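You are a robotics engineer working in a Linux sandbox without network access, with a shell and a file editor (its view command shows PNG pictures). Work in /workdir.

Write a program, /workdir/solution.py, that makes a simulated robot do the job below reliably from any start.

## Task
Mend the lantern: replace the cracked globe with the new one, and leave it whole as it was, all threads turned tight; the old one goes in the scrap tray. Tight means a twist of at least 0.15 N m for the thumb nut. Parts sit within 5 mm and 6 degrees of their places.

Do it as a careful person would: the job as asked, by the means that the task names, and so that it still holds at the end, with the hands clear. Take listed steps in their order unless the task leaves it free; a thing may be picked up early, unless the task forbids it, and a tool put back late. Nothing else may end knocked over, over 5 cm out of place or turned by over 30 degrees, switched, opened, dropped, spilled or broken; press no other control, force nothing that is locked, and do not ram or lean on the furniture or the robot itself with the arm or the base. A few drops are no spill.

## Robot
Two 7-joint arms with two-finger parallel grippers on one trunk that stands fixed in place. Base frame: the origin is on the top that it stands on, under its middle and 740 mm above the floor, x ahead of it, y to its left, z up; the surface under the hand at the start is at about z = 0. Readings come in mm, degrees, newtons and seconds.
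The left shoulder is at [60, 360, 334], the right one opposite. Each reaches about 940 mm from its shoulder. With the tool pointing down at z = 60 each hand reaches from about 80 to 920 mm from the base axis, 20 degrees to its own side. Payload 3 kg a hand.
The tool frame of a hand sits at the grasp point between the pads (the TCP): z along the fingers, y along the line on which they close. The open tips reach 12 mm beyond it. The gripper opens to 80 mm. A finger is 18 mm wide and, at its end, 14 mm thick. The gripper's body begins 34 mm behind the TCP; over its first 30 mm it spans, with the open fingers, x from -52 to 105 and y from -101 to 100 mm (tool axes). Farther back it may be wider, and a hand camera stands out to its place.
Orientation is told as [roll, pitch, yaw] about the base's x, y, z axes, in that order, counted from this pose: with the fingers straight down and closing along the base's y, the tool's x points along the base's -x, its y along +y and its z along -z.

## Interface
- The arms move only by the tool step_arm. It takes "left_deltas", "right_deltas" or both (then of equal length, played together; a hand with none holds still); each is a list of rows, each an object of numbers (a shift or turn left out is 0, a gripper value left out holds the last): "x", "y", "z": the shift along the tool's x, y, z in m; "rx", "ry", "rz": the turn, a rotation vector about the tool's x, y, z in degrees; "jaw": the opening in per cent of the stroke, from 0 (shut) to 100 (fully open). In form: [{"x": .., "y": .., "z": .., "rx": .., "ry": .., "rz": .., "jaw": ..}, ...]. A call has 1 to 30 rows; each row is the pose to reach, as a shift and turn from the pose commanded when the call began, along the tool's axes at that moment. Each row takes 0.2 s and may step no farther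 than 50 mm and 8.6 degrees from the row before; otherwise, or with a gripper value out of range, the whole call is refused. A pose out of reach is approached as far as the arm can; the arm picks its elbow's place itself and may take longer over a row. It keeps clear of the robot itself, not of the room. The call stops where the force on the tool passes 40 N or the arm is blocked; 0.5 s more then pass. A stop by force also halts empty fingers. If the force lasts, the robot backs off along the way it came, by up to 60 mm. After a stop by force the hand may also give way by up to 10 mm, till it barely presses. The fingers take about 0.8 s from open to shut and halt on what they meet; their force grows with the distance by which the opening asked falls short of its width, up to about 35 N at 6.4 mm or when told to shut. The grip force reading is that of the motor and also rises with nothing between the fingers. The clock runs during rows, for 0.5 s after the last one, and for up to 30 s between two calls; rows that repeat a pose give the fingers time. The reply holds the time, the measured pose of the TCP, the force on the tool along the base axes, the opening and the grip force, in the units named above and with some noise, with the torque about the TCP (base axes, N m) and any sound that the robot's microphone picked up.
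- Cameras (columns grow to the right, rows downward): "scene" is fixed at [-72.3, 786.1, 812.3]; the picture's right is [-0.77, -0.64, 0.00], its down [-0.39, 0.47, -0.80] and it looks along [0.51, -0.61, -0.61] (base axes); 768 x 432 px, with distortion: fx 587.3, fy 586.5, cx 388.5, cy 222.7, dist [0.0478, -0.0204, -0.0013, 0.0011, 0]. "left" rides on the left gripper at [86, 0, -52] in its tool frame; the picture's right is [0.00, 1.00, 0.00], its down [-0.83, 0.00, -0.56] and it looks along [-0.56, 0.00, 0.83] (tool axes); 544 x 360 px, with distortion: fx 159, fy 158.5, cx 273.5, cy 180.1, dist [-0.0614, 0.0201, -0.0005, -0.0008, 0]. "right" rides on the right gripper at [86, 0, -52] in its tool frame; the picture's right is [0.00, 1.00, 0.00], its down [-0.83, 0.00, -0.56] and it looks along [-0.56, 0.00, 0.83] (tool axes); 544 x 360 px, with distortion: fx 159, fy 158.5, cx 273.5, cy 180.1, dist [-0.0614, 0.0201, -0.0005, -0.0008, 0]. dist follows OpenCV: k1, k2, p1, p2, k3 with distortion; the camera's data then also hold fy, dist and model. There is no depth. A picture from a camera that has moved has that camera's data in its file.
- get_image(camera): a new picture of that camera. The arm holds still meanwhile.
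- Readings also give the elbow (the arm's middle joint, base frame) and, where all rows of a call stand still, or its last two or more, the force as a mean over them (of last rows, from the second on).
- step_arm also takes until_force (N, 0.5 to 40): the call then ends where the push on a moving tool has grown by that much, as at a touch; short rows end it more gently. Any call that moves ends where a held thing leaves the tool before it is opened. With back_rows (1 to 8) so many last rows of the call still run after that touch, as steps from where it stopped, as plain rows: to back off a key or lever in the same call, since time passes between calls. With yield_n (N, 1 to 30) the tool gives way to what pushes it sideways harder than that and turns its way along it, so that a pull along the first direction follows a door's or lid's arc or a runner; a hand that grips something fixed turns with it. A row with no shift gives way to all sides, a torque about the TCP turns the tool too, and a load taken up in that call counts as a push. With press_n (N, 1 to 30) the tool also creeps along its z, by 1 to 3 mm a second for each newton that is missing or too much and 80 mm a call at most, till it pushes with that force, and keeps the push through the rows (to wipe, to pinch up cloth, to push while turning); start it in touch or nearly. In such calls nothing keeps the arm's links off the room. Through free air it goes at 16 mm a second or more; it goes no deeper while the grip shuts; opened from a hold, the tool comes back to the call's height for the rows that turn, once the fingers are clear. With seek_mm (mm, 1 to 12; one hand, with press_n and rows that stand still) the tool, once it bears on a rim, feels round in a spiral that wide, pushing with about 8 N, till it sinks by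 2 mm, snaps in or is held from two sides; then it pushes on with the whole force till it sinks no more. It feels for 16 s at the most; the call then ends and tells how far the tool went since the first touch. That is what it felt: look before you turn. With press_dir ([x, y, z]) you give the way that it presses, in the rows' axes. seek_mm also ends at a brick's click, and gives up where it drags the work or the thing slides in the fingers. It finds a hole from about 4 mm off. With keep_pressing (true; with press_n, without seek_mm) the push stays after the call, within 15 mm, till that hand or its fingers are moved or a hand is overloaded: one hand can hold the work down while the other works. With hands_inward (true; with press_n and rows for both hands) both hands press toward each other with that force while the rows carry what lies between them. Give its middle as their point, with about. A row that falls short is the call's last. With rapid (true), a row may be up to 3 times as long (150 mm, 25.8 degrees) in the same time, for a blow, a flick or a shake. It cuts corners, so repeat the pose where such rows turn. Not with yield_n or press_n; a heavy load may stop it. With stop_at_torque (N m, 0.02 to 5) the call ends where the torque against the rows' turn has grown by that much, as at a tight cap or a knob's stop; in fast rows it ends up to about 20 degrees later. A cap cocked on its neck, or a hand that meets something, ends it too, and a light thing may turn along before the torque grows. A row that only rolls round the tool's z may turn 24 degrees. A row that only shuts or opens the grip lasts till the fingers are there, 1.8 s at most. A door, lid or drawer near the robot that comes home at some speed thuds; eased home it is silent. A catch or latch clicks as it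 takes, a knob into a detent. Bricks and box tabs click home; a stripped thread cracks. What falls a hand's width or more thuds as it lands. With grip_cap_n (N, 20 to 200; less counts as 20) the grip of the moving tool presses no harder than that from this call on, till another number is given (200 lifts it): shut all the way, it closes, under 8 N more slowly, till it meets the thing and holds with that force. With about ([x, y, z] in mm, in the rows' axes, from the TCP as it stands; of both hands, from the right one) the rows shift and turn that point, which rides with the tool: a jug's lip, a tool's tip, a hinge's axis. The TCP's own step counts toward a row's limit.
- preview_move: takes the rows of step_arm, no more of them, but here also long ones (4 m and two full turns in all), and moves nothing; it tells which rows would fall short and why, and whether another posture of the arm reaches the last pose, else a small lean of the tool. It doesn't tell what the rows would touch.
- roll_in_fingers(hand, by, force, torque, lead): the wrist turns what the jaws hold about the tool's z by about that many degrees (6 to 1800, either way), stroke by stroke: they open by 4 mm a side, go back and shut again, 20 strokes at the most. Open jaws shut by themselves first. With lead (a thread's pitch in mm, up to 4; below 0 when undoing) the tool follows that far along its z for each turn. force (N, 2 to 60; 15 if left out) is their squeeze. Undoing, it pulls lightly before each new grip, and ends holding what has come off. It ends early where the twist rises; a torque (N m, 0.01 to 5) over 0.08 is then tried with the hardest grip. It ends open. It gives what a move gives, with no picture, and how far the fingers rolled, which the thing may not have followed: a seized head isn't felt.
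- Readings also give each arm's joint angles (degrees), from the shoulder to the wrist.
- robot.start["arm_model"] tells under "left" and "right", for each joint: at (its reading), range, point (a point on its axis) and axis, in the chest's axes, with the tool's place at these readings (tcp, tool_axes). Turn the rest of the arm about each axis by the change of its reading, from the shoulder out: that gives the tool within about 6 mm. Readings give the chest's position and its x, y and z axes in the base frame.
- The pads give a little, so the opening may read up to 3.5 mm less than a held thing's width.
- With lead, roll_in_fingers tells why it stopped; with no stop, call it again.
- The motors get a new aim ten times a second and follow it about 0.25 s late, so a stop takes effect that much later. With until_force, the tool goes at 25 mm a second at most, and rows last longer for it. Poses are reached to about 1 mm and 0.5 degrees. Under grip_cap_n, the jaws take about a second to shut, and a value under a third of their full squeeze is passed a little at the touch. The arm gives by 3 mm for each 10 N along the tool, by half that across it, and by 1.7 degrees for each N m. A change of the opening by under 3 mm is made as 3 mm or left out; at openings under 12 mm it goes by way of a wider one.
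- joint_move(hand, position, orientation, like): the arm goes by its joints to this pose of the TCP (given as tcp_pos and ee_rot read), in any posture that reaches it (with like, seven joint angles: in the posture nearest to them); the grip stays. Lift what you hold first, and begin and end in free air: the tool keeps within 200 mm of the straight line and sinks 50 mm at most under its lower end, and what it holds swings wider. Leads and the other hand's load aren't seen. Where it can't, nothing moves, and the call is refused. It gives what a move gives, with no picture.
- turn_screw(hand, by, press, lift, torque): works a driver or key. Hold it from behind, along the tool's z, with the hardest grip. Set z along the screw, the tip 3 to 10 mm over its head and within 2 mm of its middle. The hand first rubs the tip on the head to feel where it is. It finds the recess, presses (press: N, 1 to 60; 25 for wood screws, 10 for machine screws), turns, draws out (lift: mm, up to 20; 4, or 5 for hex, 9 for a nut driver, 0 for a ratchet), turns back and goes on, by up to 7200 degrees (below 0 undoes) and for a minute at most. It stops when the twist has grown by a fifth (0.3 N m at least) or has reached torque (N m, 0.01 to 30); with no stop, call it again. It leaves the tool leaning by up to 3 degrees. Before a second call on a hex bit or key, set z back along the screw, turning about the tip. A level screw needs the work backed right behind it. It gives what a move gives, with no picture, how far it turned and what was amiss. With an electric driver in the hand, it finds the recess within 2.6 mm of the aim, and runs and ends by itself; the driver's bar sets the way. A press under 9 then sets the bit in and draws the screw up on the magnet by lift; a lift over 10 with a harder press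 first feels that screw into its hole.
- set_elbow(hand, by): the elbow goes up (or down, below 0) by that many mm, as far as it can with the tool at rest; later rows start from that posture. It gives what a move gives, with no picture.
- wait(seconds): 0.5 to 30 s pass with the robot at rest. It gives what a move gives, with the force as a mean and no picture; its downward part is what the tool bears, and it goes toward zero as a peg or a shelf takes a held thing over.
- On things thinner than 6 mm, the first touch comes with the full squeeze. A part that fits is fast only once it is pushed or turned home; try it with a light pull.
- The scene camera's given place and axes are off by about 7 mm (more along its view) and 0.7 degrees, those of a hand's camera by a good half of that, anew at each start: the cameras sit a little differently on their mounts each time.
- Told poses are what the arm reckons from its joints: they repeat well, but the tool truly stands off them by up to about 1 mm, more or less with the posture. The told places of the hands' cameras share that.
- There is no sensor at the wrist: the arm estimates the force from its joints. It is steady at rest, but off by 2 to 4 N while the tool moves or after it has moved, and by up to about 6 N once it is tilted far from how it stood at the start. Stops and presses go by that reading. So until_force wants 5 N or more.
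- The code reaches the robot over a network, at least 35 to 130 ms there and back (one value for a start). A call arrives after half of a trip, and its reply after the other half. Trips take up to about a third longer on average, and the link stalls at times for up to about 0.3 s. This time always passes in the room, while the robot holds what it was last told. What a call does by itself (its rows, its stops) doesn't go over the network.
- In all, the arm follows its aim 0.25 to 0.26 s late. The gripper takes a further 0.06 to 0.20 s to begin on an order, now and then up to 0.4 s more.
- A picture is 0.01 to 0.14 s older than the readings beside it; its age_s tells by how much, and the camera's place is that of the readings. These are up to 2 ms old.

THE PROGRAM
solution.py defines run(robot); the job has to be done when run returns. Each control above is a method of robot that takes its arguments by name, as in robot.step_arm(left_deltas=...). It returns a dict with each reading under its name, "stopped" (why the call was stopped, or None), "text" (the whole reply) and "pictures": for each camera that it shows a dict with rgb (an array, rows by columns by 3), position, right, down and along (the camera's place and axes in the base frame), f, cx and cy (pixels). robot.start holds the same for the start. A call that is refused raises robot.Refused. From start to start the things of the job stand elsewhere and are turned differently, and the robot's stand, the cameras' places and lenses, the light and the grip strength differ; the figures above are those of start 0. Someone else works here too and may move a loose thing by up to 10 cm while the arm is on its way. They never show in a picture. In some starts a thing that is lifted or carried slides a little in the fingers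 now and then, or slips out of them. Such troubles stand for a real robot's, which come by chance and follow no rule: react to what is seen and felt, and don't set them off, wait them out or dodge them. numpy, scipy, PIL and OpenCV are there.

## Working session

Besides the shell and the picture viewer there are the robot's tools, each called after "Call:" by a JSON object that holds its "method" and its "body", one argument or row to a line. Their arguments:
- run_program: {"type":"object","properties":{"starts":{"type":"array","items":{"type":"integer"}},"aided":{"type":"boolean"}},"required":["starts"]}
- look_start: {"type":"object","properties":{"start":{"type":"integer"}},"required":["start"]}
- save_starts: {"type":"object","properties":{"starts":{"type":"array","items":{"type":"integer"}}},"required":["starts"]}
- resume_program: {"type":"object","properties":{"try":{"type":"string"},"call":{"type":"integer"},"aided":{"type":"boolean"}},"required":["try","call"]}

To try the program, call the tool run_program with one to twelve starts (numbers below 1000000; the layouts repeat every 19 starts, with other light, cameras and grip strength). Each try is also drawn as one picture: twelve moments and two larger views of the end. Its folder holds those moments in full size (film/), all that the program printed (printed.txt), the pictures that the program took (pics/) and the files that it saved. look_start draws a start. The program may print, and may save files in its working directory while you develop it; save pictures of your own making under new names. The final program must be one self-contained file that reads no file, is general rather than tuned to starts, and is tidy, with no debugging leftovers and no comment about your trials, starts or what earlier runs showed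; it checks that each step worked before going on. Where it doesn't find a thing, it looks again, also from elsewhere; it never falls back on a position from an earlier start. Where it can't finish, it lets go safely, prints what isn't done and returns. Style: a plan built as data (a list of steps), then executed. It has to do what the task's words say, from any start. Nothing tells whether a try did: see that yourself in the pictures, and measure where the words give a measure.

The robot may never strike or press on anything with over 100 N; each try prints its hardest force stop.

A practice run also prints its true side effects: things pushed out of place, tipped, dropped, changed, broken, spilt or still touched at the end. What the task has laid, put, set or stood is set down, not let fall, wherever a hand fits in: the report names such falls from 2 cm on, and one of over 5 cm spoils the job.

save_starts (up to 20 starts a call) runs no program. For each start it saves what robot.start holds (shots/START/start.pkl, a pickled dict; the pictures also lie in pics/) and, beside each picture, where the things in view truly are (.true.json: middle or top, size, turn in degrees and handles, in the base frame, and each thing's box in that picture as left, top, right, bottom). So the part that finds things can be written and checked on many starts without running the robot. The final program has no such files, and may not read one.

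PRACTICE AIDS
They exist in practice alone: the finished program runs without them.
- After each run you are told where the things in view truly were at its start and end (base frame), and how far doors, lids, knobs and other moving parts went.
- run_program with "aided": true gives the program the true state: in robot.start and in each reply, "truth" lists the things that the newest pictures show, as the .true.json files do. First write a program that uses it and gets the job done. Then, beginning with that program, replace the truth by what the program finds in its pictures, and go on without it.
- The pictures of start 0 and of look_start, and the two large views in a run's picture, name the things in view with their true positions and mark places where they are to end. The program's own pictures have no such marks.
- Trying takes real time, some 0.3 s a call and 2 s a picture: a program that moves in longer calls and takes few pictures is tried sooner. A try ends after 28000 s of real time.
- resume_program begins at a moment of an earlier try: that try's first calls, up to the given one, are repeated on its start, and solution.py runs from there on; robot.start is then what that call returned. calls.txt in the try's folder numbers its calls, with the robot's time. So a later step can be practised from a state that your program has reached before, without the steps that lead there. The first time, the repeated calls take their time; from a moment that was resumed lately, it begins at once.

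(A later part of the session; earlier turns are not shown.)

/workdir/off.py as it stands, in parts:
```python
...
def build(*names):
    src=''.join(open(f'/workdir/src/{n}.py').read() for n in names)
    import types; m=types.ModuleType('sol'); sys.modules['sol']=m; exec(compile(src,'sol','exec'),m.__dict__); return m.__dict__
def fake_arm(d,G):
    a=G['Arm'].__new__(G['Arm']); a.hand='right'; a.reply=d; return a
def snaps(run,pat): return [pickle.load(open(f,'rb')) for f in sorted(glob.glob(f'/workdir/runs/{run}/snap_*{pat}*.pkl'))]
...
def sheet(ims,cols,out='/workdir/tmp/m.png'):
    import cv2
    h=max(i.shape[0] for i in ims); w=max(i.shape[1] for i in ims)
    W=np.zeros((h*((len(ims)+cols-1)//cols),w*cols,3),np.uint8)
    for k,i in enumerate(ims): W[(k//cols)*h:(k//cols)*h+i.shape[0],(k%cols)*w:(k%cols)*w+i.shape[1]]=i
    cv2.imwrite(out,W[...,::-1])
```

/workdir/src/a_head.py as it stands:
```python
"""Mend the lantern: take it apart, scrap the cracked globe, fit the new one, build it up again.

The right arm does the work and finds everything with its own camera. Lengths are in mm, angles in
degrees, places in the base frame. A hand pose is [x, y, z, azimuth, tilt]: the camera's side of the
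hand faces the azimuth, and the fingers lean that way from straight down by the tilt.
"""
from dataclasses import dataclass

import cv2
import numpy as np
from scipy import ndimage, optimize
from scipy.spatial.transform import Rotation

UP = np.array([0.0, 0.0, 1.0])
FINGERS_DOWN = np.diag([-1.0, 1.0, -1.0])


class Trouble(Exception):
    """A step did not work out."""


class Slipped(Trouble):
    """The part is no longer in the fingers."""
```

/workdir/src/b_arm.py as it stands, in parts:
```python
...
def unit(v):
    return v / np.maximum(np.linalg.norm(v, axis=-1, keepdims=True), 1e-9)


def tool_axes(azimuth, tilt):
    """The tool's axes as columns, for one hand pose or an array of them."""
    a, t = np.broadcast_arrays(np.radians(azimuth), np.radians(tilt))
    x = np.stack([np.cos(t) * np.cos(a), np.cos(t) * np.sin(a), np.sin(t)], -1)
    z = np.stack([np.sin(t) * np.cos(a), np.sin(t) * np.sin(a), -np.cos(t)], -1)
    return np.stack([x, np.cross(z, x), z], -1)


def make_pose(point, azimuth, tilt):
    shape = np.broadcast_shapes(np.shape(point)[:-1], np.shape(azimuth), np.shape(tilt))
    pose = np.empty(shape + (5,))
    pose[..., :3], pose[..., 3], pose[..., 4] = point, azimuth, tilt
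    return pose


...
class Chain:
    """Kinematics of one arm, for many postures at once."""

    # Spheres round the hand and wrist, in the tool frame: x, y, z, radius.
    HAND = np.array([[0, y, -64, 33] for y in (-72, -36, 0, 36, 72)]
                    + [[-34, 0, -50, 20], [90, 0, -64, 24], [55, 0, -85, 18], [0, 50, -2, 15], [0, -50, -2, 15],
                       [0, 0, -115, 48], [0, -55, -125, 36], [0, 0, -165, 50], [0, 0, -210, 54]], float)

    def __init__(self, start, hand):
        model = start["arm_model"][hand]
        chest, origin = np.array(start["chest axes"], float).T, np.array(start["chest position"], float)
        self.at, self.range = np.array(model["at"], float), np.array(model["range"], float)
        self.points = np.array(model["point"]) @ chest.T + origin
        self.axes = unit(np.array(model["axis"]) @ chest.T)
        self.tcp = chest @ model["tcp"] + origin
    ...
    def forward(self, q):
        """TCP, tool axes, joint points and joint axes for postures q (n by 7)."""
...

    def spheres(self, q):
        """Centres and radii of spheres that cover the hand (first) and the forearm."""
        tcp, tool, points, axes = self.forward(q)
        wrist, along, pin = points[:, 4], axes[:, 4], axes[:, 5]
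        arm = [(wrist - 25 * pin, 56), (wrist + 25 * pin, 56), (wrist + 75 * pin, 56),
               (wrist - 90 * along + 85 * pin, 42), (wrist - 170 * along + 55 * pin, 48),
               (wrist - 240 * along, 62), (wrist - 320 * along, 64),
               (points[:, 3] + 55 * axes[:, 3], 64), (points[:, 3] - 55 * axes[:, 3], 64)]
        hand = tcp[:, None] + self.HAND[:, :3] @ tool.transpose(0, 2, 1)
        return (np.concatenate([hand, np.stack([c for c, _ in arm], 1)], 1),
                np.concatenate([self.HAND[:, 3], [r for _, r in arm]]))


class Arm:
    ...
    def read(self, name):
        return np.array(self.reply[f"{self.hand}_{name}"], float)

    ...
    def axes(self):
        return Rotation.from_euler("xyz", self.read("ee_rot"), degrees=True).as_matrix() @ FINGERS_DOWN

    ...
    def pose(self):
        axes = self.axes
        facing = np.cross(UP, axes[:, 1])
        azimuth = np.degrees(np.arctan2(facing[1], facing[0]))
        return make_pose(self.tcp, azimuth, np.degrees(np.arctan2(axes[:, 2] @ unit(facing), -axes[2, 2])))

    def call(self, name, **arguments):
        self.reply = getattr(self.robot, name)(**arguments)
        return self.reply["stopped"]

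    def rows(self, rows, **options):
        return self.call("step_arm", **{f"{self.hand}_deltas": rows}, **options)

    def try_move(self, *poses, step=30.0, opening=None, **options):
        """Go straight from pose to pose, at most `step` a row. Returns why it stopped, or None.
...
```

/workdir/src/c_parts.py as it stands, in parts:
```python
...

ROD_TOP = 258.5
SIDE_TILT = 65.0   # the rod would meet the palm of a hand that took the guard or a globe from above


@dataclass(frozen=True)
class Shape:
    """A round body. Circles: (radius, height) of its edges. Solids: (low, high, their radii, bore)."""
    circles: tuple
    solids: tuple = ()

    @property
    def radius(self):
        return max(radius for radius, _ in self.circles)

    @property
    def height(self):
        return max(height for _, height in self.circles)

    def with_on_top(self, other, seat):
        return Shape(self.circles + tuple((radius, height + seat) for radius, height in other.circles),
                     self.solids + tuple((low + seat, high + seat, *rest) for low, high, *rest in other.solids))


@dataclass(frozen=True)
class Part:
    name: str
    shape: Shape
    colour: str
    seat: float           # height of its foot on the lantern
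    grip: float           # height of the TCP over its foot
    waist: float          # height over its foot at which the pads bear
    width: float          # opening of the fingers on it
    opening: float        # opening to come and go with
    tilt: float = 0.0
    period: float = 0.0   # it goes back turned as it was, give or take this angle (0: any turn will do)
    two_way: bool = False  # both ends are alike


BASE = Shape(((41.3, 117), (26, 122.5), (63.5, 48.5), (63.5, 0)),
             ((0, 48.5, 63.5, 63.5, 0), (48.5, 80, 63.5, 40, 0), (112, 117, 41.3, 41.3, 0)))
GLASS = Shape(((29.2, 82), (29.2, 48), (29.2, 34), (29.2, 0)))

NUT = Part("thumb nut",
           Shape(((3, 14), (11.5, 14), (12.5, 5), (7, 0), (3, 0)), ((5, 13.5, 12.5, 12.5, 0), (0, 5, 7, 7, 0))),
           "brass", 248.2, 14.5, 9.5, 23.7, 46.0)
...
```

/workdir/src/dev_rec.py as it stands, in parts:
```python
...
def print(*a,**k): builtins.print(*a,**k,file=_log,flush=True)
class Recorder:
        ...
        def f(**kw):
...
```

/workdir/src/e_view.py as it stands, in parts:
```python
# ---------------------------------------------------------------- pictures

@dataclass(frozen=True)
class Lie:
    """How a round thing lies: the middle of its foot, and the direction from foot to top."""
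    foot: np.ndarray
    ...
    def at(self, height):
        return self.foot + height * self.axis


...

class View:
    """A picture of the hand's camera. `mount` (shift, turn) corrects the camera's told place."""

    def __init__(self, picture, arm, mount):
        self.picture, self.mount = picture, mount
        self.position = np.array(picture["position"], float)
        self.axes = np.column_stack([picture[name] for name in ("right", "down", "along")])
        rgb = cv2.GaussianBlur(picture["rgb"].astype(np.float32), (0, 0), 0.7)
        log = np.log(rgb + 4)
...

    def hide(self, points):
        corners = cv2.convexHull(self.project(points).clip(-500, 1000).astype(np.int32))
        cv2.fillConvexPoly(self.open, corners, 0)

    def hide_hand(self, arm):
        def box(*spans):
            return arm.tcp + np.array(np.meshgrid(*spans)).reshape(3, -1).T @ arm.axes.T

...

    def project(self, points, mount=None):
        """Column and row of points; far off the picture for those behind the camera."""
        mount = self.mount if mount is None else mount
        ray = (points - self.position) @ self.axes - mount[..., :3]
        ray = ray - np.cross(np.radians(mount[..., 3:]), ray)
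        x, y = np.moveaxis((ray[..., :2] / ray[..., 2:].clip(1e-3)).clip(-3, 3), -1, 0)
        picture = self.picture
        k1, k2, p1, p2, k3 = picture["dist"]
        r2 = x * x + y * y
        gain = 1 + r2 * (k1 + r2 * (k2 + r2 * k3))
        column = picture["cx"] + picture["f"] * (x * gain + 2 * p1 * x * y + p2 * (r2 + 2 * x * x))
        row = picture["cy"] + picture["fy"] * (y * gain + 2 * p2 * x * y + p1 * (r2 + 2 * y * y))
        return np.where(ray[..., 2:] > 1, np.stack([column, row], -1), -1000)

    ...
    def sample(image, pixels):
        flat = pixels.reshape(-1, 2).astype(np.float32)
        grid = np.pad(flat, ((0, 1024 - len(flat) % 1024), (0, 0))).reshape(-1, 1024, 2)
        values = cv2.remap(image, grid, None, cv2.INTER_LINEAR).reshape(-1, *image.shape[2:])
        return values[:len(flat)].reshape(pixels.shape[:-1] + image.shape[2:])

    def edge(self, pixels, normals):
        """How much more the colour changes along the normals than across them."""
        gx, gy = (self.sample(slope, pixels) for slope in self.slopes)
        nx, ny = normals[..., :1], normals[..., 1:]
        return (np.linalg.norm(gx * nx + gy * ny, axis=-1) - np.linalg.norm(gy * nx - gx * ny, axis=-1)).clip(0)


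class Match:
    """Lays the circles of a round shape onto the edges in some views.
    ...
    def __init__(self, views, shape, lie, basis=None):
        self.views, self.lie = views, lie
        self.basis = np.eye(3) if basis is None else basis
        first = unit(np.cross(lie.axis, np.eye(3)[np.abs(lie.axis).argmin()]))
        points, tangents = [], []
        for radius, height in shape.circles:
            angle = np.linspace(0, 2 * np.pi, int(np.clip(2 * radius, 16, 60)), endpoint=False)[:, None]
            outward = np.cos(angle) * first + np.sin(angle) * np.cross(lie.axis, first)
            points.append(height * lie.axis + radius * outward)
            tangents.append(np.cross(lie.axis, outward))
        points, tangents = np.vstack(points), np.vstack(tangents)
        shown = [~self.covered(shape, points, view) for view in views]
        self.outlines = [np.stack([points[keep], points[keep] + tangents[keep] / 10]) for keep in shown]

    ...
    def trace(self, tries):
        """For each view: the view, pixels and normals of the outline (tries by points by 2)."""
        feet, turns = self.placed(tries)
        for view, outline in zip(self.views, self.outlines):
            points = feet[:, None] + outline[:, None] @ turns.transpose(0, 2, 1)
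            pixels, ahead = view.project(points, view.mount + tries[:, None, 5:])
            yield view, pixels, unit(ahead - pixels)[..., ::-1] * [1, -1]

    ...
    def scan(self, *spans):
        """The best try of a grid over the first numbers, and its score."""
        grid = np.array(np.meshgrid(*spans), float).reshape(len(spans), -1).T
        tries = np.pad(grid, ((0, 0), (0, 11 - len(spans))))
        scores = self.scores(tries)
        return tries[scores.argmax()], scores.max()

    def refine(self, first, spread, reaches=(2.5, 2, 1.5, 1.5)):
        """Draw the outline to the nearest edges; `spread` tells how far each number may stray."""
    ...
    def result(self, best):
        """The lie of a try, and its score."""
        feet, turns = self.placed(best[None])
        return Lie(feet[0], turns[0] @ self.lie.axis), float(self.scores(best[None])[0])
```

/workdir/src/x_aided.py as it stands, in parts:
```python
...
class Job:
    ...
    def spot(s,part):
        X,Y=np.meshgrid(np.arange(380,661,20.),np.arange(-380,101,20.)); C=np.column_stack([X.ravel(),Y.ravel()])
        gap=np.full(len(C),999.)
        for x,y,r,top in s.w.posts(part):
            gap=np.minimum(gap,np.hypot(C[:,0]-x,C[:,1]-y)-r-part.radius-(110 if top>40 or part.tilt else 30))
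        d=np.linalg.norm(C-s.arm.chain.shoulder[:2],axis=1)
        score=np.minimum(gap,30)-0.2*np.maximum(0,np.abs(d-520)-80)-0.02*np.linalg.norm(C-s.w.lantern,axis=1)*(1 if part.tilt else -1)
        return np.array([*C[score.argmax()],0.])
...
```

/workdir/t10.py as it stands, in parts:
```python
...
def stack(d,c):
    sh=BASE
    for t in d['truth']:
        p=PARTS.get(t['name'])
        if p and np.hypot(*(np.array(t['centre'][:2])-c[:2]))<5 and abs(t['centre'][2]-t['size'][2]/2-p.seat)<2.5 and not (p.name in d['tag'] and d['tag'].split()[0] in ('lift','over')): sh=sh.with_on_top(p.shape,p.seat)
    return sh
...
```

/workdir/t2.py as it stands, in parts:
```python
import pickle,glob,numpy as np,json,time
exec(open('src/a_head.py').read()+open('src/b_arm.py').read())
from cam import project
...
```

```bash
cd /workdir; python3 - <<'E'
s=open('src/e_view.py').read()
old=s[s.index('class View:'):s.index('    def hide(self')]
new='''def ramp(values, zero, one):
    return ((values - zero) / (one - zero)).clip(0, 1)


def ring(lie, radius, height, count=24):
    """Points round the axis of a thing."""
    first = unit(np.cross(lie.axis, np.eye(3)[np.abs(lie.axis).argmin()]))
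    angle = np.linspace(0, 2 * np.pi, count, endpoint=False)[:, None]
    return lie.at(height) + radius * (np.cos(angle) * first + np.sin(angle) * np.cross(lie.axis, first))


def grid(*spans):
    return np.stack(np.meshgrid(*spans, indexing="ij"), -1).astype(float)


@dataclass
class Camera:
    mount: np.ndarray         # shift and turn from its told place to its true one
    wood: np.ndarray = None   # the hue of the table top as this camera sees it


class View:
    """A picture of the hand's camera, with its edges and colours."""

    def __init__(self, picture, arm, camera):
        self.picture, self.camera = picture, camera
        self.position = np.array(picture["position"], float)
        self.axes = np.column_stack([picture[name] for name in ("right", "down", "along")])
        self.open = np.ones(picture["rgb"].shape[:2], np.float32)
        self.hide_hand(arm)
        rgb = cv2.GaussianBlur(picture["rgb"].astype(np.float32), (0, 0), 0.7)
        hue = np.log(rgb[..., :2] + 4) - np.log(rgb[..., 1:] + 4)
        if camera.wood is None:
            table = grid(range(150, 600, 10), range(-400, 100, 10), [0]).reshape(-1, 3)
            camera.wood = np.median(self.sample(hue, self.project(table)), 0)
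        red, yellow = np.moveaxis(hue - camera.wood, -1, 0)
        self.colours = {"wood": ramp(np.abs(red), 0.13, 0.09) * ramp(yellow, -0.15, -0.10) * ramp(yellow, 0.3, 0.2),
                        "green": ramp(red, -0.4, -0.55),
                        "red": ramp(red, 0.25, 0.45),
                        "brass": ramp(yellow - 0.7 * red.clip(0), 0.12, 0.35) * ramp(red, -0.45, -0.3),
                        "grey": ramp(red + yellow, -0.08, -0.3) * ramp(red, -0.55, -0.4) * ramp(red, 0.25, 0.1)}
        grain = unit(np.exp([camera.wood.sum(), camera.wood[1], 0]).astype(np.float32))
        plain = rgb - 0.6 * (rgb @ grain)[..., None] * grain
        self.slopes = [cv2.Sobel(plain, cv2.CV_32F, *order) / 8 for order in ((1, 0), (0, 1))]

'''
s=s.replace(old,new)
s=s.replace("mount = self.mount if mount is None else mount","mount = self.camera.mount + shift").replace("def project(self, points, mount=None):","def project(self, points, shift=0.0):").replace("view.mount + tries[:, None, 5:]","tries[:, None, 5:]")
s=s.replace("return arm.tcp + np.array(np.meshgrid(*spans)).reshape(3, -1).T @ arm.axes.T","return arm.tcp + grid(*spans).reshape(-1, 3) @ arm.axes.T")
s=s.replace('''    def edge(self''','''    def shows(self, colour, points):
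        """How much each point has this colour, and how far it is in sight."""
        pixels = self.project(points)
        return self.sample(self.colours[colour], pixels), self.sample(self.open, pixels)

    def edge(self''')
old=s[s.index("        first = unit(np.cross(lie.axis, np.eye(3)[np.abs(lie.axis).argmin()]))\n        points, tangents"):s.index("        shown = [")]
s=s.replace(old,'''        points = np.vstack([ring(lie, radius, height, int(np.clip(2 * radius, 16, 60))) - lie.foot
                            for radius, height in shape.circles])
        tangents = unit(np.cross(lie.axis, points))
''')
s=s.replace('''        grid = np.array(np.meshgrid(*spans), float).reshape(len(spans), -1).T
        tries = np.pad(grid, ((0, 0), (0, 11 - len(spans))))''','''        tries = np.pad(grid(*spans).reshape(-1, len(spans)), ((0, 0), (0, 11 - len(spans))))''')
s=s.replace('''# ---------------------------------------------------------------- pictures
''','''# ---------------------------------------------------------------- pictures

HAND_ROW = 296   # from this row on, a picture shows the gripper's body

''')
open('src/e_view.py','w').write(s)
E
cat > t12.py <<'E'
from off import *
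import cv2
G=build('a_head','b_arm','c_parts','e_view'); globals().update({k:v for k,v in G.items() if not k.startswith('__')})
ims=[]
for s in (0,2,3,7,8):
    ds=snaps(f'013_start{s}','survey'); cam=Camera(np.zeros(6)); views=[View(d['pictures']['right'],fake_arm(d,G),cam) for d in ds]
    cells=grid(np.arange(-150,951,15),np.arange(-750,751,15),np.arange(0,271,15)); solid=np.ones(cells.shape[:3],bool)
    for v in views:
        c,o=v.shows('wood',cells); solid&=c*o<0.95
    top=(solid*cells[...,2]+solid*30).max(2)/300*255
    row=[top]
    pts=grid(np.arange(-150,951,5),np.arange(-750,751,5),[0])[:,:,0]
    for col,z,r in (('grey',40,15),('green',40,20)):
        V=[]
        for v in views:
            c,o=v.shows(col,pts+UP*z); w=ndimage.gaussian_filter(o,r/5); V.append(np.where(w>0.6,ndimage.gaussian_filter(c*o,r/5)/w.clip(.01),np.nan))
        V=np.sort(np.array(V),0); n=np.isfinite(V).sum(0); row.append(np.nan_to_num(np.take_along_axis(V,((n-1)//3)[None].clip(0),0)[0])*255)
    ims+=[cv2.cvtColor(cv2.resize(r[::-1,::-1].astype(np.uint8),(450,330),interpolation=0),cv2.COLOR_GRAY2RGB) for r in row]
    ims.append(cv2.resize((views[0].colours['wood'][...,None]*.6+.4)*views[0].picture['rgb'],(450,330)).astype(np.uint8))
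sheet(ims,4)
E
python3 t12.py
```

```text
(no output)
```

View /workdir/tmp/m.png

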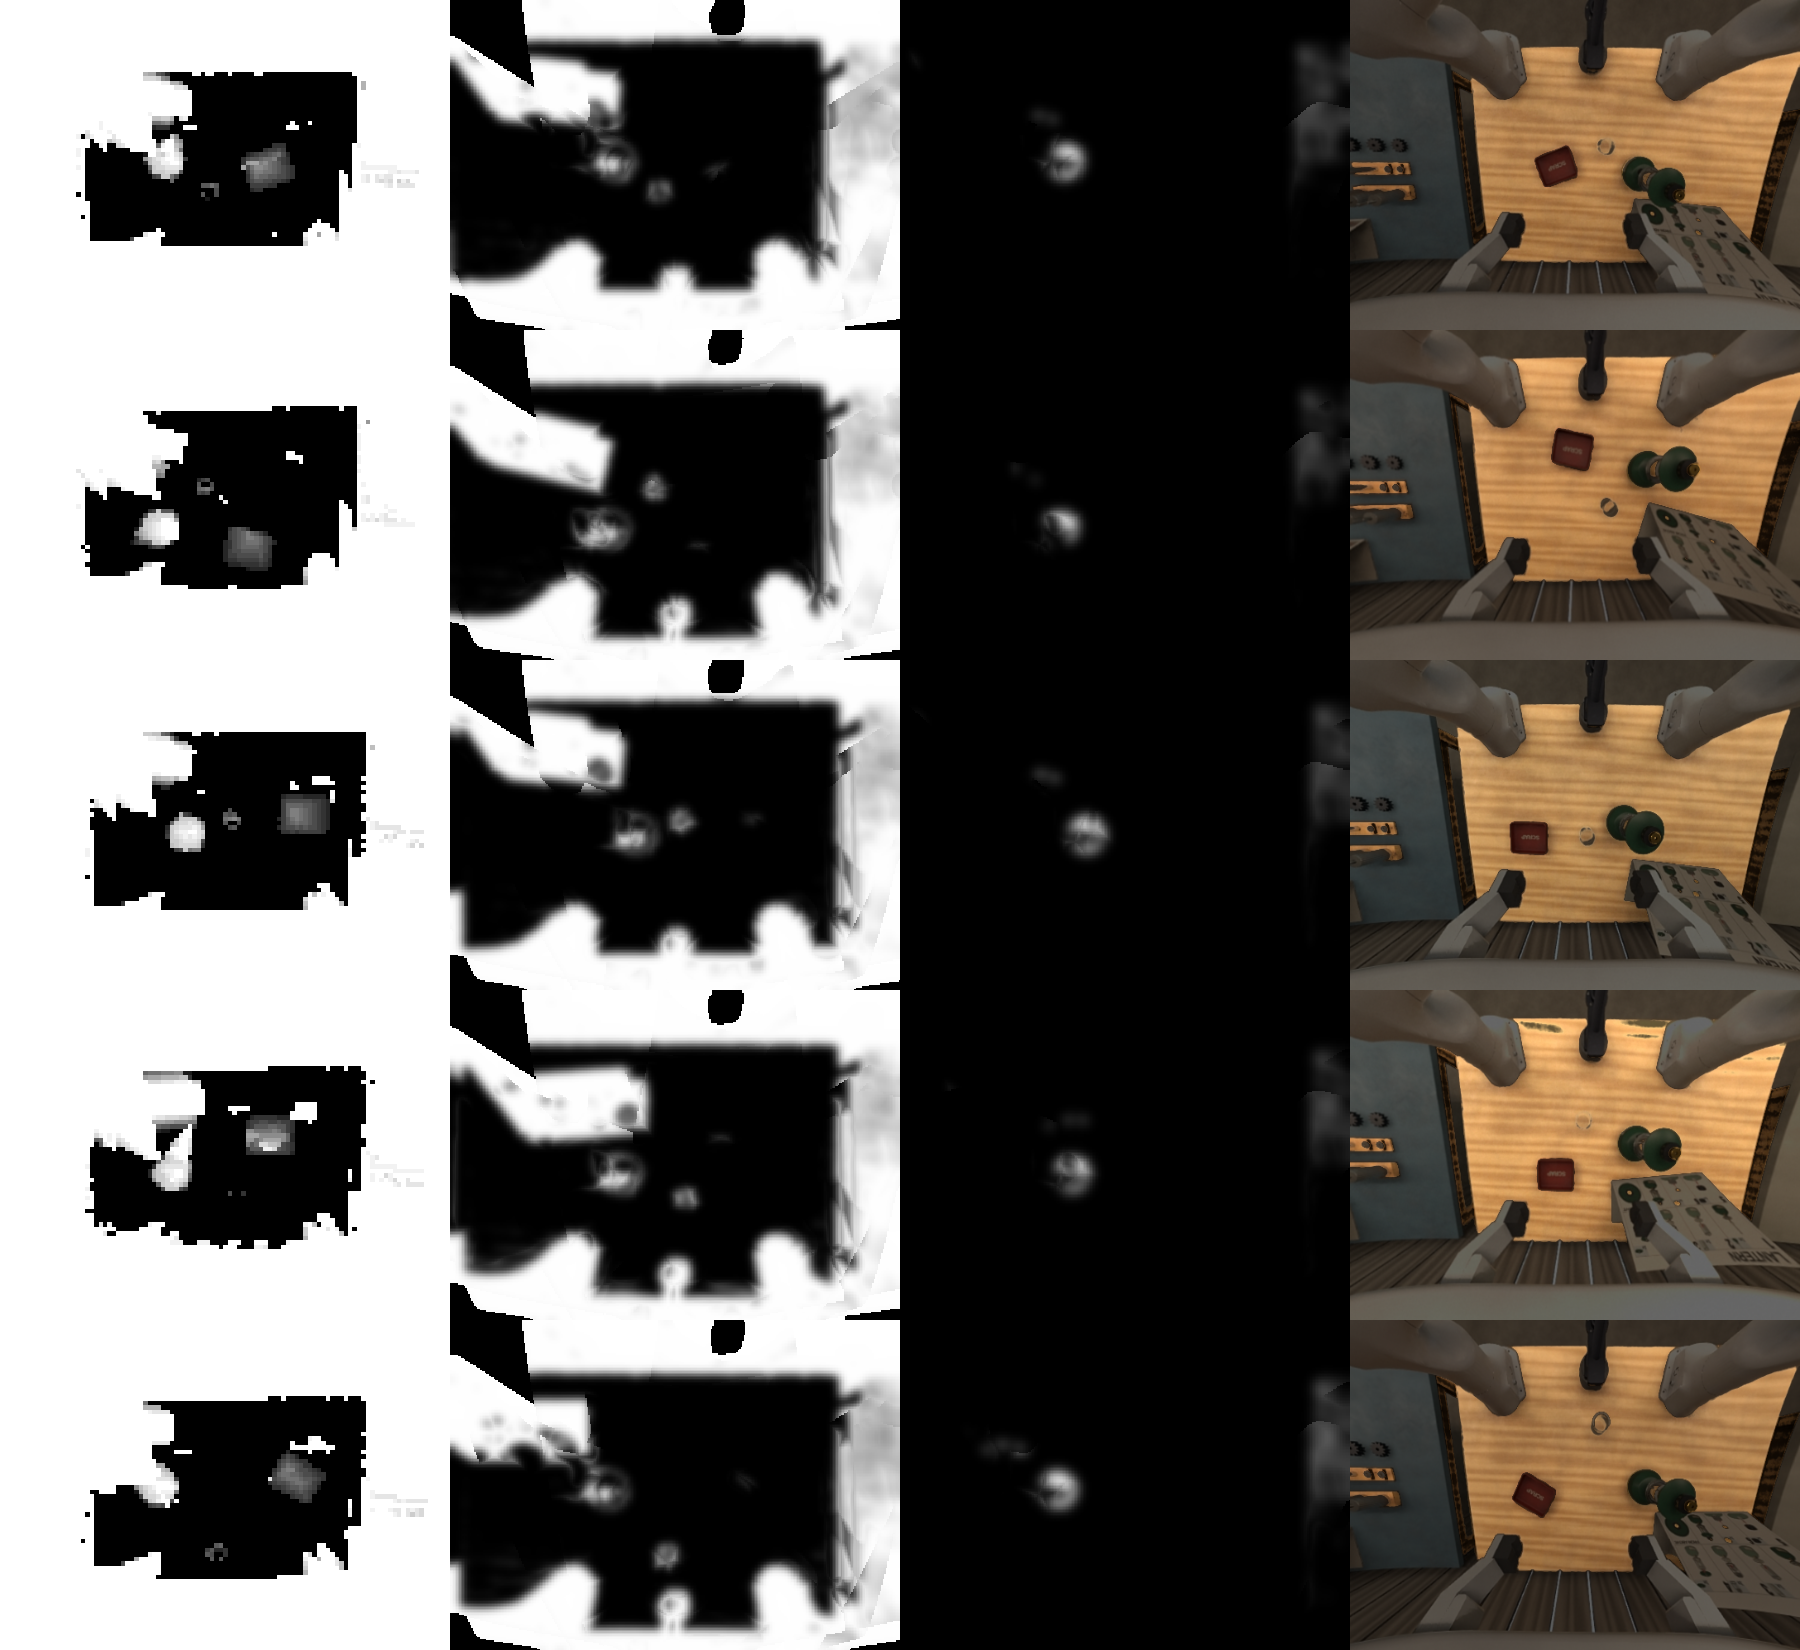

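```bash
cd /workdir; python3 - <<'E'
s=open('src/c_parts.py').read()
a=s.index('@dataclass(frozen=True)\nclass Part:')
s=s[:a]+'''@dataclass(frozen=True)
class Part:
    name: str
    shape: Shape
    colour: str
    patch: tuple            # radius and height of a ring on it that has this colour
    seat: float             # height of its foot where it is put on the lantern
    entry: float            # height of its foot where it meets what it slides onto
    tip: float              # the fingertips reach down to this height over its foot
    width: float            # opening of the fingers on it
    opening: float          # opening to come and go with
    tilt: float = 0.0
    period: float = 0.0     # it goes back turned as it was, give or take this angle (0: any turn will do)
    leans: tuple = (0, 90)  # it can rest with its axis at these angles to the vertical
    two_way: bool = False   # both ends are alike


BASE = Shape(((41.3, 117), (26, 122.5), (63.5, 48.5), (63.5, 0)),
             ((0, 48.5, 63.5, 63.5, 0), (48.5, 80, 63.5, 40, 0), (112, 117, 41.3, 41.3, 0)))
GLASS = Shape(((29.2, 82), (29.2, 48), (29.2, 34), (29.2, 0)))

NUT = Part("thumb nut",
           Shape(((3, 14), (11.5, 14), (12.5, 5), (7, 0), (3, 0)), ((5, 13.5, 12.5, 12.5, 0), (0, 5, 7, 7, 0))),
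           "brass", patch=(7.5, 9.5), seat=254.3, entry=ROD_TOP, tip=2.5, width=23.7, opening=46, leans=(0, 90, 180))
CAP = Part("vent cap", Shape(((3.5, 16), (23, 17), (23, 0), (3.5, 1)), ((0, 17, 23, 23, 5),)),
           "grey", patch=(14, 8.5), seat=231.5, entry=ROD_TOP, tip=2.5, width=44.6, opening=70,
           period=360, two_way=True)
SHADE = Part("lantern shade",
             Shape(((54, 2.2), (10.8, 24), (3.5, 23)), ((0, 12, 54, 11, 5), (12, 24, 10.8, 10.8, 5))),
             "green", patch=(38, 6), seat=208, entry=ROD_TOP, tip=13.5, width=21.2, opening=48, period=360, leans=(0,))
GUARD = Part("globe guard",
             Shape(((21, 97.5), (36.4, 86.5), (36.5, 3), (32.5, 3)),
                   ((84, 97.5, 24, 24, 21), (82, 86.5, 36.4, 36.4, 21))),
             "grey", patch=(30, 86), seat=118, entry=200, tip=88.3, width=47.5, opening=80, tilt=SIDE_TILT, period=90)
NEW_GLOBE = Part("new globe", GLASS, "grey", patch=(29, 41), seat=118, entry=124, tip=60, width=57, opening=80,
                 tilt=SIDE_TILT, two_way=True)
OLD_GLOBE = replace(NEW_GLOBE, name="cracked globe")


@dataclass(frozen=True)
class Lie:
    """How a round thing lies: the middle of its foot, and the direction from foot to top."""
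    foot: np.ndarray
    axis: np.ndarray

    @property
    def lean(self):
        return float(np.degrees(np.arccos(np.clip(self.axis[2], -1, 1))))

    def at(self, height):
        return self.foot + height * self.axis

    def ring(self, radius, height, count=24):
        first = unit(np.cross(self.axis, np.eye(3)[np.abs(self.axis).argmin()]))
        angle = np.linspace(0, 2 * np.pi, count, endpoint=False)[:, None]
        return self.at(height) + radius * (np.cos(angle) * first + np.sin(angle) * np.cross(self.axis, first))

    def lowest(self, shape):
        slope = np.hypot(*self.axis[:2])
        return min(self.at(height)[2] - radius * slope for radius, height in shape.circles + ((0, 0),))


def standing(foot):
    return Lie(np.array(foot, float), UP)


def resting(part, spot, axis):
    """The part on the surface at `spot`, with its coloured ring over that spot."""
    lie = Lie(spot - part.patch[1] * axis, axis)
    return Lie(lie.foot + UP * (spot[2] - lie.lowest(part.shape)), axis)


def tip_depth(tilt):
    """How far the fingertips' lowest edge lies under the TCP."""
    return 12 * abs(np.cos(np.radians(tilt))) + 9 * abs(np.sin(np.radians(tilt)))


def body_depth(tilt):
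    """How far the rest of the hand reaches under the TCP."""
    return (Chain.HAND[:, 3] - Chain.HAND[:, :3] @ tool_axes(0, tilt)[2]).max()


@dataclass(frozen=True)
class Hold:
    """A part in the fingers: its foot and axis in the tool frame."""
    part: Part
    foot: np.ndarray
    axis: np.ndarray

    @classmethod
    def of(cls, part, lie, tcp, axes):
        return cls(part, (lie.foot - tcp) @ axes, lie.axis @ axes)

    @classmethod
    def planned(cls, part, lie, azimuth, tilt):
        """The hold of a hand that takes the part across its round side."""
        axes = tool_axes(azimuth, tilt)
        level = cls.of(part, lie, lie.foot, axes).level
        tcp = lie.at(part.tip + tip_depth(level))
        tcp[2] = max(tcp[2], lie.lowest(part.shape) + max(tip_depth(tilt), body_depth(tilt)) + 1.5)
        return cls.of(part, lie, tcp, axes)

    @property
    def level(self):
        """The hand's tilt at which the part is upright."""
        return float(np.degrees(np.arctan2(self.axis[0], -self.axis[2])))

    def lie(self, tcp, axes):
        return Lie(tcp + axes @ self.foot, axes @ self.axis)

    def pose(self, foot, azimuth, tilt):
        return make_pose(foot - tool_axes(azimuth, tilt) @ self.foot, azimuth, tilt)

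    def upright_at(self, foot, azimuth):
        return self.pose(foot, azimuth, self.level)

    def down_on(self, spot, azimuth):
        """The pose that sets the part on a surface, as nearly upright as the hand's bulk allows."""
        for tilt in np.linspace(self.level, 0, 90):
            lie = self.lie(np.zeros(3), tool_axes(0, tilt))
            height = -lie.lowest(self.part.shape)
            if -50 < tilt < 80 and height > body_depth(tilt) + 2:
                break
        return self.pose(spot + UP * (height + lie.foot[2]), azimuth, tilt)


'''
s=s.replace("ROD_TOP = 258.5\n","ROD_TOP = 258.5\nNUT_HOME = 248.2   # height of the nut's foot when it is screwed down\nTRAY_FLOOR = 4.0\n")
open('src/c_parts.py','w').write(s)

s=open('src/a_head.py').read()
s=s.replace("from dataclasses import dataclass","from dataclasses import dataclass, replace").replace("from scipy import ndimage, optimize","from scipy import ndimage")
open('src/a_head.py','w').write(s)

s=open('src/e_view.py').read()
s=s[:s.index('@dataclass(frozen=True)\nclass Lie:')]+s[s.index('def ramp('):]
s=s[:s.index('def ring(')]+s[s.index('@dataclass\nclass Camera'):]
s=s.replace("ring(lie, radius, height, int(np.clip(2 * radius, 16, 60)))","lie.ring(radius, height, int(np.clip(2 * radius, 16, 60)))")
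s=s.replace('''    def edge(self''','''    def hide_part(self, shape, lie):
        self.hide(np.vstack([lie.ring(radius + 2, height) for radius, height in shape.circles]))

    def edge(self''')
open('src/e_view.py','w').write(s)

s=open('src/b_arm.py').read()
s=s.replace('''def tool_axes(''','''def grid(*spans):
    return np.stack(np.meshgrid(*spans, indexing="ij"), -1).astype(float)


def heading(angle):
    return np.array([np.cos(np.radians(angle)), np.sin(np.radians(angle)), 0.0])


def bearing(v):
    return float(np.degrees(np.arctan2(v[1], v[0])))


def apart(a, b):
    """Distance as seen from above."""
    return np.linalg.norm((a - b)[..., :2], axis=-1)


def tool_axes(''',1)
s=s.replace('''[[-34, 0, -50, 20], [90, 0, -64, 24], [55, 0, -85, 18], [0, 50, -2, 15], [0, -50, -2, 15],
                       [0, 0, -115, 48]''','''[[-34, 0, -50, 20], [90, 0, -64, 24], [55, 0, -85, 18],
                       [0, 0, -115, 48]''')
s=s.replace('''    def spheres(self, q):
        """Centres and radii of spheres that cover the hand (first) and the forearm."""
        tcp, tool, points, axes = self.forward(q)
''','''    def spheres(self, q, opening):
        """Centres and radii of spheres that cover the hand and, the last nine, the forearm."""
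        tcp, tool, points, axes = self.forward(q)
        fingers = [[0, side * (opening / 2 + out), z, radius] for side in (-1, 1)
                   for out, z, radius in ((7, 3, 9), (16, -18, 12))]
        hand = np.vstack([self.HAND, fingers])
''')
s=s.replace('''        hand = tcp[:, None] + self.HAND[:, :3] @ tool.transpose(0, 2, 1)
        return (np.concatenate([hand, np.stack([c for c, _ in arm], 1)], 1),
                np.concatenate([self.HAND[:, 3], [r for _, r in arm]]))''','''        centres = tcp[:, None] + hand[:, :3] @ tool.transpose(0, 2, 1)
        return (np.concatenate([centres, np.stack([c for c, _ in arm], 1)], 1),
                np.concatenate([hand[:, 3], [r for _, r in arm]]))''')
s=s.replace('''        azimuth = np.degrees(np.arctan2(facing[1], facing[0]))
        return make_pose(self.tcp, azimuth, np''','''        return make_pose(self.tcp, bearing(facing), np''')
s=s.replace('''        self.reply = getattr(self.robot, name)(**arguments)
        return self.reply["stopped"]''','''        try:
            self.reply = getattr(self.robot, name)(**arguments)
        except self.robot.Refused as refusal:
            raise Trouble(f"{name} was refused: {refusal}") from refusal
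        if "left the tool" in (self.reply["stopped"] or ""):
            raise Slipped("it slipped out of the fingers")
        return self.reply["stopped"]''')
open('src/b_arm.py','w').write(s)
E
cat > src/f_world.py <<'E'
# ---------------------------------------------------------------- what stands where

CELL = 5.0
CELLS = grid(np.arange(-100, 900, CELL), np.arange(-700, 700, CELL), [0])[:, :, 0]
FIXED_HEIGHT = 270.0   # whatever stands at or beyond the table's edges is taken to be this high
SURE = 0.27            # the score from which a match counts


def votes(views, colour, height, blur):
    """How much most views show this colour at that height over each cell; NaN where none sees it."""
    shares = []
    for view in views:
        share, seen = view.shows(colour, CELLS + UP * height)
        share, seen = (ndimage.gaussian_filter(image, blur / CELL) for image in (share * seen, seen))
        shares.append(np.where(seen > 0.6, share / seen.clip(0.1), np.nan))
    shares = np.sort(shares, 0)
    return np.take_along_axis(shares, ((np.isfinite(shares).sum(0) - 1) // 3).clip(0)[None], 0)[0]


def peaks(scores, count, spacing, least):
    scores, found = np.nan_to_num(scores), []
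    while len(found) < count and scores.max() > least:
        found.append(CELLS[np.unravel_index(scores.argmax(), scores.shape)].copy())
        scores = np.where(apart(CELLS, found[-1]) < spacing, 0, scores)
    return found


def span(reach, step):
    return step * np.arange(-round(reach / step), round(reach / step) + 1)


def upright_basis(axis):
    across = unit(np.cross(UP, axis + [1e-6, 0, 0]))
    return np.array([UP, across, np.cross(UP, across)])


def likeness(views, part, lie, edge_score):
    """The score of the edges, lessened where the part's colour is not there."""
    share, seen = np.hstack([view.shows(part.colour, lie.ring(*part.patch)) for view in views])
    return edge_score * (0.4 + 0.6 * ramp((share * seen).sum() / (seen.sum() + 1), 0.03, 0.3))


def tray_outline(margin):
    """Points round the tray's rim, in its own axes."""
    half = np.array([75.0, 60.0, 0.0]) + [margin, margin, 0]
    corners = half * [[1, 1, 0], [-1, 1, 0], [-1, -1, 0], [1, -1, 0], [1, 1, 0]]
    return np.vstack([np.linspace(a, b, 9, endpoint=False) for a, b in zip(corners, corners[1:])])


def turned(points, yaw):
    return points @ Rotation.from_euler("z", yaw, degrees=True).as_matrix().T


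class World:
    """What is known of the table and the things on it."""

    def __init__(self):
        self.lantern = self.tray = self.tray_yaw = self.free = None
        self.stack = {OLD_GLOBE: OLD_GLOBE.seat, GUARD: GUARD.seat, SHADE: SHADE.seat, CAP: CAP.seat, NUT: NUT_HOME}
        self.loose = {}                 # part: how it lies on the table
        self.lost = {NEW_GLOBE: None}   # part: where it was last

    def lie(self, part):
        return standing(self.lantern + UP * self.stack[part]) if part in self.stack else self.loose[part]

    def drop(self, part):
        """Forget where a part is."""
        for record in (self.stack, self.loose, self.lost):
            record.pop(part, None)

    def lose(self, part, last):
        self.drop(part)
        self.lost[part] = last

    def in_tray(self, point):
        return bool((np.abs(turned(point - self.tray, -self.tray_yaw)[:2]) < [70, 55]).all())

    def surface(self, point):
        return np.append(point[:2], TRAY_FLOOR * self.in_tray(point))

    def lantern_shape(self):
        shape = BASE
        for part, seat in self.stack.items():
            shape = shape.with_on_top(part.shape, seat)
        return shape

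    def posts(self, without=None):
        """Upright cylinders that cover the things on the table: x, y, radius, top."""
        body = [(64, 55), (52, 85), (42, 125), (12, 185), (4, ROD_TOP)]
        body += [(part.shape.radius, seat + part.shape.height) for part, seat in self.stack.items() if part != without]
        posts = [(*self.lantern[:2], radius, top) for radius, top in body]
        posts += [(x, y, 4, 30) for x, y, _ in self.tray + turned(tray_outline(-2), self.tray_yaw)]
        for part, lie in self.loose.items():
            if part != without:
                radius, height = part.shape.radius, part.shape.height
                top = max(lie.foot[2], lie.at(height)[2]) + radius * np.hypot(*lie.axis[:2])
                posts += [(*lie.at(share * height)[:2], radius, top) for share in (0.2, 0.8)]
        return posts

    def room_at(self, points):
        """Distance from the table's edges and from what is fixed on it."""
        index = ((points[..., :2] - CELLS[0, 0, :2]) / CELL).round().astype(int).clip(0, np.array(self.free.shape) - 1)
        return self.free[index[..., 0], index[..., 1]]

    # Finding things in pictures.

    def map_table(self, views):
        blocked = np.nan_to_num(votes(views, "wood", 30, 5)) < 0.3
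        blocked &= (apart(CELLS, self.lantern) > 85) & (apart(CELLS, self.tray) > 110)
        blocked &= np.nan_to_num(votes(views, "grey", 30, 5), nan=1) + np.nan_to_num(votes(views, "green", 30, 5)) > 0.3
        blocked = cv2.morphologyEx(blocked.astype(np.uint8), cv2.MORPH_OPEN, np.ones((15, 15), np.uint8))
        self.free = CELL * ndimage.distance_transform_edt(blocked == 0)

    def match_lantern(self, views, near, reach, step):
        match = Match(views, self.lantern_shape(), standing(near))
        first, _ = match.scan(span(reach, step), span(reach, step))
        lie, score = match.result(match.refine(first, [step, step]))
        return lie.foot, score

    def find_lantern(self, views):
        found = [self.match_lantern(views, spot, 36, 3) for spot in peaks(votes(views, "green", 40, 20), 3, 70, 0.2)]
        foot, score = max(found, key=lambda item: item[1], default=(None, 0))
        if score < SURE:
            raise Trouble("the lantern is not in sight")
        self.lantern = foot

    def find_tray(self, views, near=None):
        starts = peaks(votes(views, "red", 20, 30), 1, 1, 0.3) if near is None else [near]
        outlines = np.stack([tray_outline(-8), tray_outline(8)]) + UP * 30
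        best = (0.3, None, None)
        for start, yaw in ((start, yaw) for start in starts for yaw in range(0, 180, 6)):
            centres = start + grid(*[span(30 if near is None else 110, 5)] * 2, [0]).reshape(-1, 3)
            red, seen = np.stack([view.shows("red", centres[:, None, None] + turned(outlines, yaw)) for view in views], 1)
            scores = ((red[:, :, 0] - red[:, :, 1]) * seen.min(2)).mean((0, 2))
            best = max(best, (scores.max(), centres[scores.argmax()], yaw), key=lambda item: item[0])
        if best[1] is None:
            raise Trouble("the scrap tray is not in sight")
        _, self.tray, self.tray_yaw = best

    def likely_spots(self, views, part):
        """Places on the table that have the part's colour and belong to nothing else."""
        scores = votes(views, part.colour, min(part.patch[1], 60), part.shape.radius / 2.5)
        scores[(self.free < 12) | (apart(CELLS, self.lantern) < 72)] = 0
        for other, lie in self.loose.items():
            if other.colour == part.colour:
                scores[apart(CELLS, lie.at(other.patch[1])) < other.shape.radius + 10] = 0
        last = self.lost.get(part)
        if last is not None:
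            scores /= 1 + apart(CELLS, last) / 600
        return peaks(scores, 5, 35, 0.06)

    def match_lie(self, views, part, near, reach, axes):
        """The best way for the part to rest on the table about `near`, and its score."""
        rough = []
        for axis in axes:
            match = Match(views, part.shape, resting(part, self.surface(near), axis), upright_basis(axis))
            rough.append((match, *match.scan([0], span(reach, 2), span(reach, 2))))
        found = []
        for match, first, _ in sorted(rough, key=lambda item: -item[2])[:5]:
            lie, score = match.result(match.refine(first, [0.2, 3, 3, 5], (3.5, 2.5, 2, 1.5)))
            found.append((lie, likeness(views, part, lie, score)))
        return max(found, key=lambda item: item[1])

    def match_any_lie(self, views, part, near, reach):
        axes = [UP] + [-UP] * (180 in part.leans)
        if 90 in part.leans:
            axes += [heading(yaw) for yaw in np.arange(0, 180 if part.two_way else 360, 7.5 if part.tilt else 15)]
        return self.match_lie(views, part, near, reach, axes)

    def match_on_rod(self, views, part, heights):
        """The height at which the part best fits onto the rod, and the score."""
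        found = []
        for height in heights:
            match = Match(views, part.shape, standing(self.lantern + UP * height), upright_basis(UP))
            lie, score = match.result(match.refine(np.zeros(11), [1, 1, 1]))
            found.append((float(lie.foot[2]), likeness(views, part, lie, score)))
        return max(found, key=lambda item: item[1])

    def missing(self, view):
        """The things at whose places the view shows the bare table."""
        probes = [("lantern", "green", standing(self.lantern).ring(55, 40), 0.25),
                  ("scrap tray", "red", self.tray + turned(tray_outline(-10), self.tray_yaw) + UP * 20, 0.25)]
        probes += [(part, part.colour, lie.ring(*part.patch), 0.65) for part, lie in self.loose.items()]
        gone = []
        for thing, colour, points, limit in probes:
            (own, seen), (wood, _) = view.shows(colour, points), view.shows("wood", points)
            if (wood * seen * ramp(own, 0.25, 0.05)).mean() > limit:
                gone.append(thing)
        return gone


E
cat > t13.py <<'E'
from off import *
import cv2,time
G=build('a_head','b_arm','c_parts','e_view','f_world'); globals().update({k:v for k,v in G.items() if not k.startswith('__')})
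ims=[]
for s in range(10):
    ds=snaps(f'013_start{s}','survey'); cam=Camera(np.zeros(6)); views=[View(d['pictures']['right'],fake_arm(d,G),cam) for d in ds]
    T={t['name']:t for d in ds for t in d['truth']}
    t0=time.time(); w=World(); w.find_lantern(views); w.find_tray(views); w.map_table(views); sp=w.likely_spots(views,NEW_GLOBE)
    sc=w.match_lantern(views,w.lantern,3,3)[1]
    fits=[w.match_lie(views,NEW_GLOBE,p,12,[UP]) for p in sp]
    w.loose[NEW_GLOBE]=fits[0][0]
    print(s,(w.lantern-T['thumb nut']['centre'])[:2],round(sc,2),(w.tray-T['scrap']['top'])[:2],(w.tray_yaw-T['scrap']['yaw']+90)%180-90,[((p-T['new globe']['centre'])[:2].tolist(),round(float(f[1]),2)) for p,f in zip(sp,fits)],[w.missing(v) for v in views],round(time.time()-t0,1))
    im=cv2.cvtColor((w.free*1.5+60*(w.free>0)).clip(0,255).astype(np.uint8),cv2.COLOR_GRAY2RGB)
    for x,y,r,top in w.posts(): cv2.circle(im,(int((y+700)/5),int((x+100)/5)),int(r/5),(255,0,0),1)
    if 'leaflet' in T:
        t=T['leaflet']; P=np.array(t['centre'])+turned(np.array([[210,96,0],[-210,96,0],[-210,-96,0],[210,-96,0.]]),t['yaw']); cv2.polylines(im,[np.stack([(P[:,1]+700)/5,(P[:,0]+100)/5],1).astype(np.int32)],True,(0,255,0))
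    ims.append(im[::-1,::-1])
sheet(ims,5)
E
python3 t13.py
```

```text
0 [ 3.75 -1.15] 0.57 [6. 0.] -2.0 [([449.0, -569.0], 0.23), ([299.0, 161.0], 0.22), ([309.0, -579.0], 0.19), ([344.0, -579.0], 0.26), ([-66.0, -549.0], 0.18)] [[], [], [], [], []] 2.2
1 [-0.96  4.6 ] 0.57 [-2.  9.] 3.0 [([-438.0, -41.0], 0.21), ([-438.0, -6.0], 0.2), ([-438.0, 219.0], 0.15), ([-438.0, 174.0], 0.13), ([-438.0, 29.0], 0.19)] [[], [], [], [], []] 2.0
2 [-4.68  4.85] 0.57 [0. 3.] 0.0 [([-528.0, -5.0], 0.21), ([-528.0, 115.0], 0.13), ([-528.0, 200.0], 0.16), ([-528.0, -145.0], 0.15), ([-528.0, 30.0], 0.15)] [[], [], [], [], []] 2.1
3 [-2.11  3.46] 0.6 [-3. -2.] 2.0 [([244.0, -554.0], 0.21), ([194.0, 221.0], 0.23), ([334.0, -549.0], 0.23), ([119.0, 301.0], 0.24), ([129.0, 226.0], 0.34)] [[], [], [], [], []] 1.9
4 [ 1.42 -0.05] 0.54 [2. 2.] -3.0 [([330.0, -510.0], 0.21), ([425.0, 750.0], 0.2), ([250.0, 350.0], 0.3), ([325.0, 250.0], 0.22), ([-110.0, -500.0], 0.21)] [[], [], [], [], []] 1.9
5 [1.68 1.36] 0.6 [1. 2.] -1.0 [([-386.0, 725.0], 0.19), ([-466.0, 725.0], 0.17), ([-426.0, 725.0], 0.14), ([-501.0, 725.0], 0.18), ([144.0, -580.0], 0.21)] [[], [], [], [], []] 1.9
6 [-5.85  1.21] 0.52 [-10.   5.] -1.0 [([-211.0, 749.0], 0.11), ([-146.0, 749.0], 0.21), ([-256.0, 749.0], 0.16), ([-181.0, 729.0], 0.15), ([259.0, 359.0], 0.26)] [[], [], [], [], []] 2.0
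7 [-0.51  1.04] 0.62 [-2. -2.] 1.0 [([-359.0, 60.0], 0.2), ([-359.0, 20.0], 0.22), ([-359.0, 95.0], 0.19), ([-359.0, -35.0], 0.17), ([-359.0, -185.0], 0.17)] [[], [], [], [], []] 1.9
8 [-1.32  7.01] 0.51 [-6.  0.] -1.0 [([335.0, 652.0], 0.25), ([390.0, 427.0], 0.29), ([370.0, 292.0], 0.25), ([-275.0, 262.0], 0.18), ([-275.0, 117.0], 0.15)] [[], [], [], [], []] 2.1
9 [-0.13  3.54] 0.57 [3. 2.] 0.0 [([163.0, 113.0], 0.22), ([308.0, -602.0], 0.23), ([178.0, -607.0], 0.19), ([213.0, -607.0], 0.23), ([98.0, 108.0], 0.33)] [[], [], [], [], []] 2.0
```

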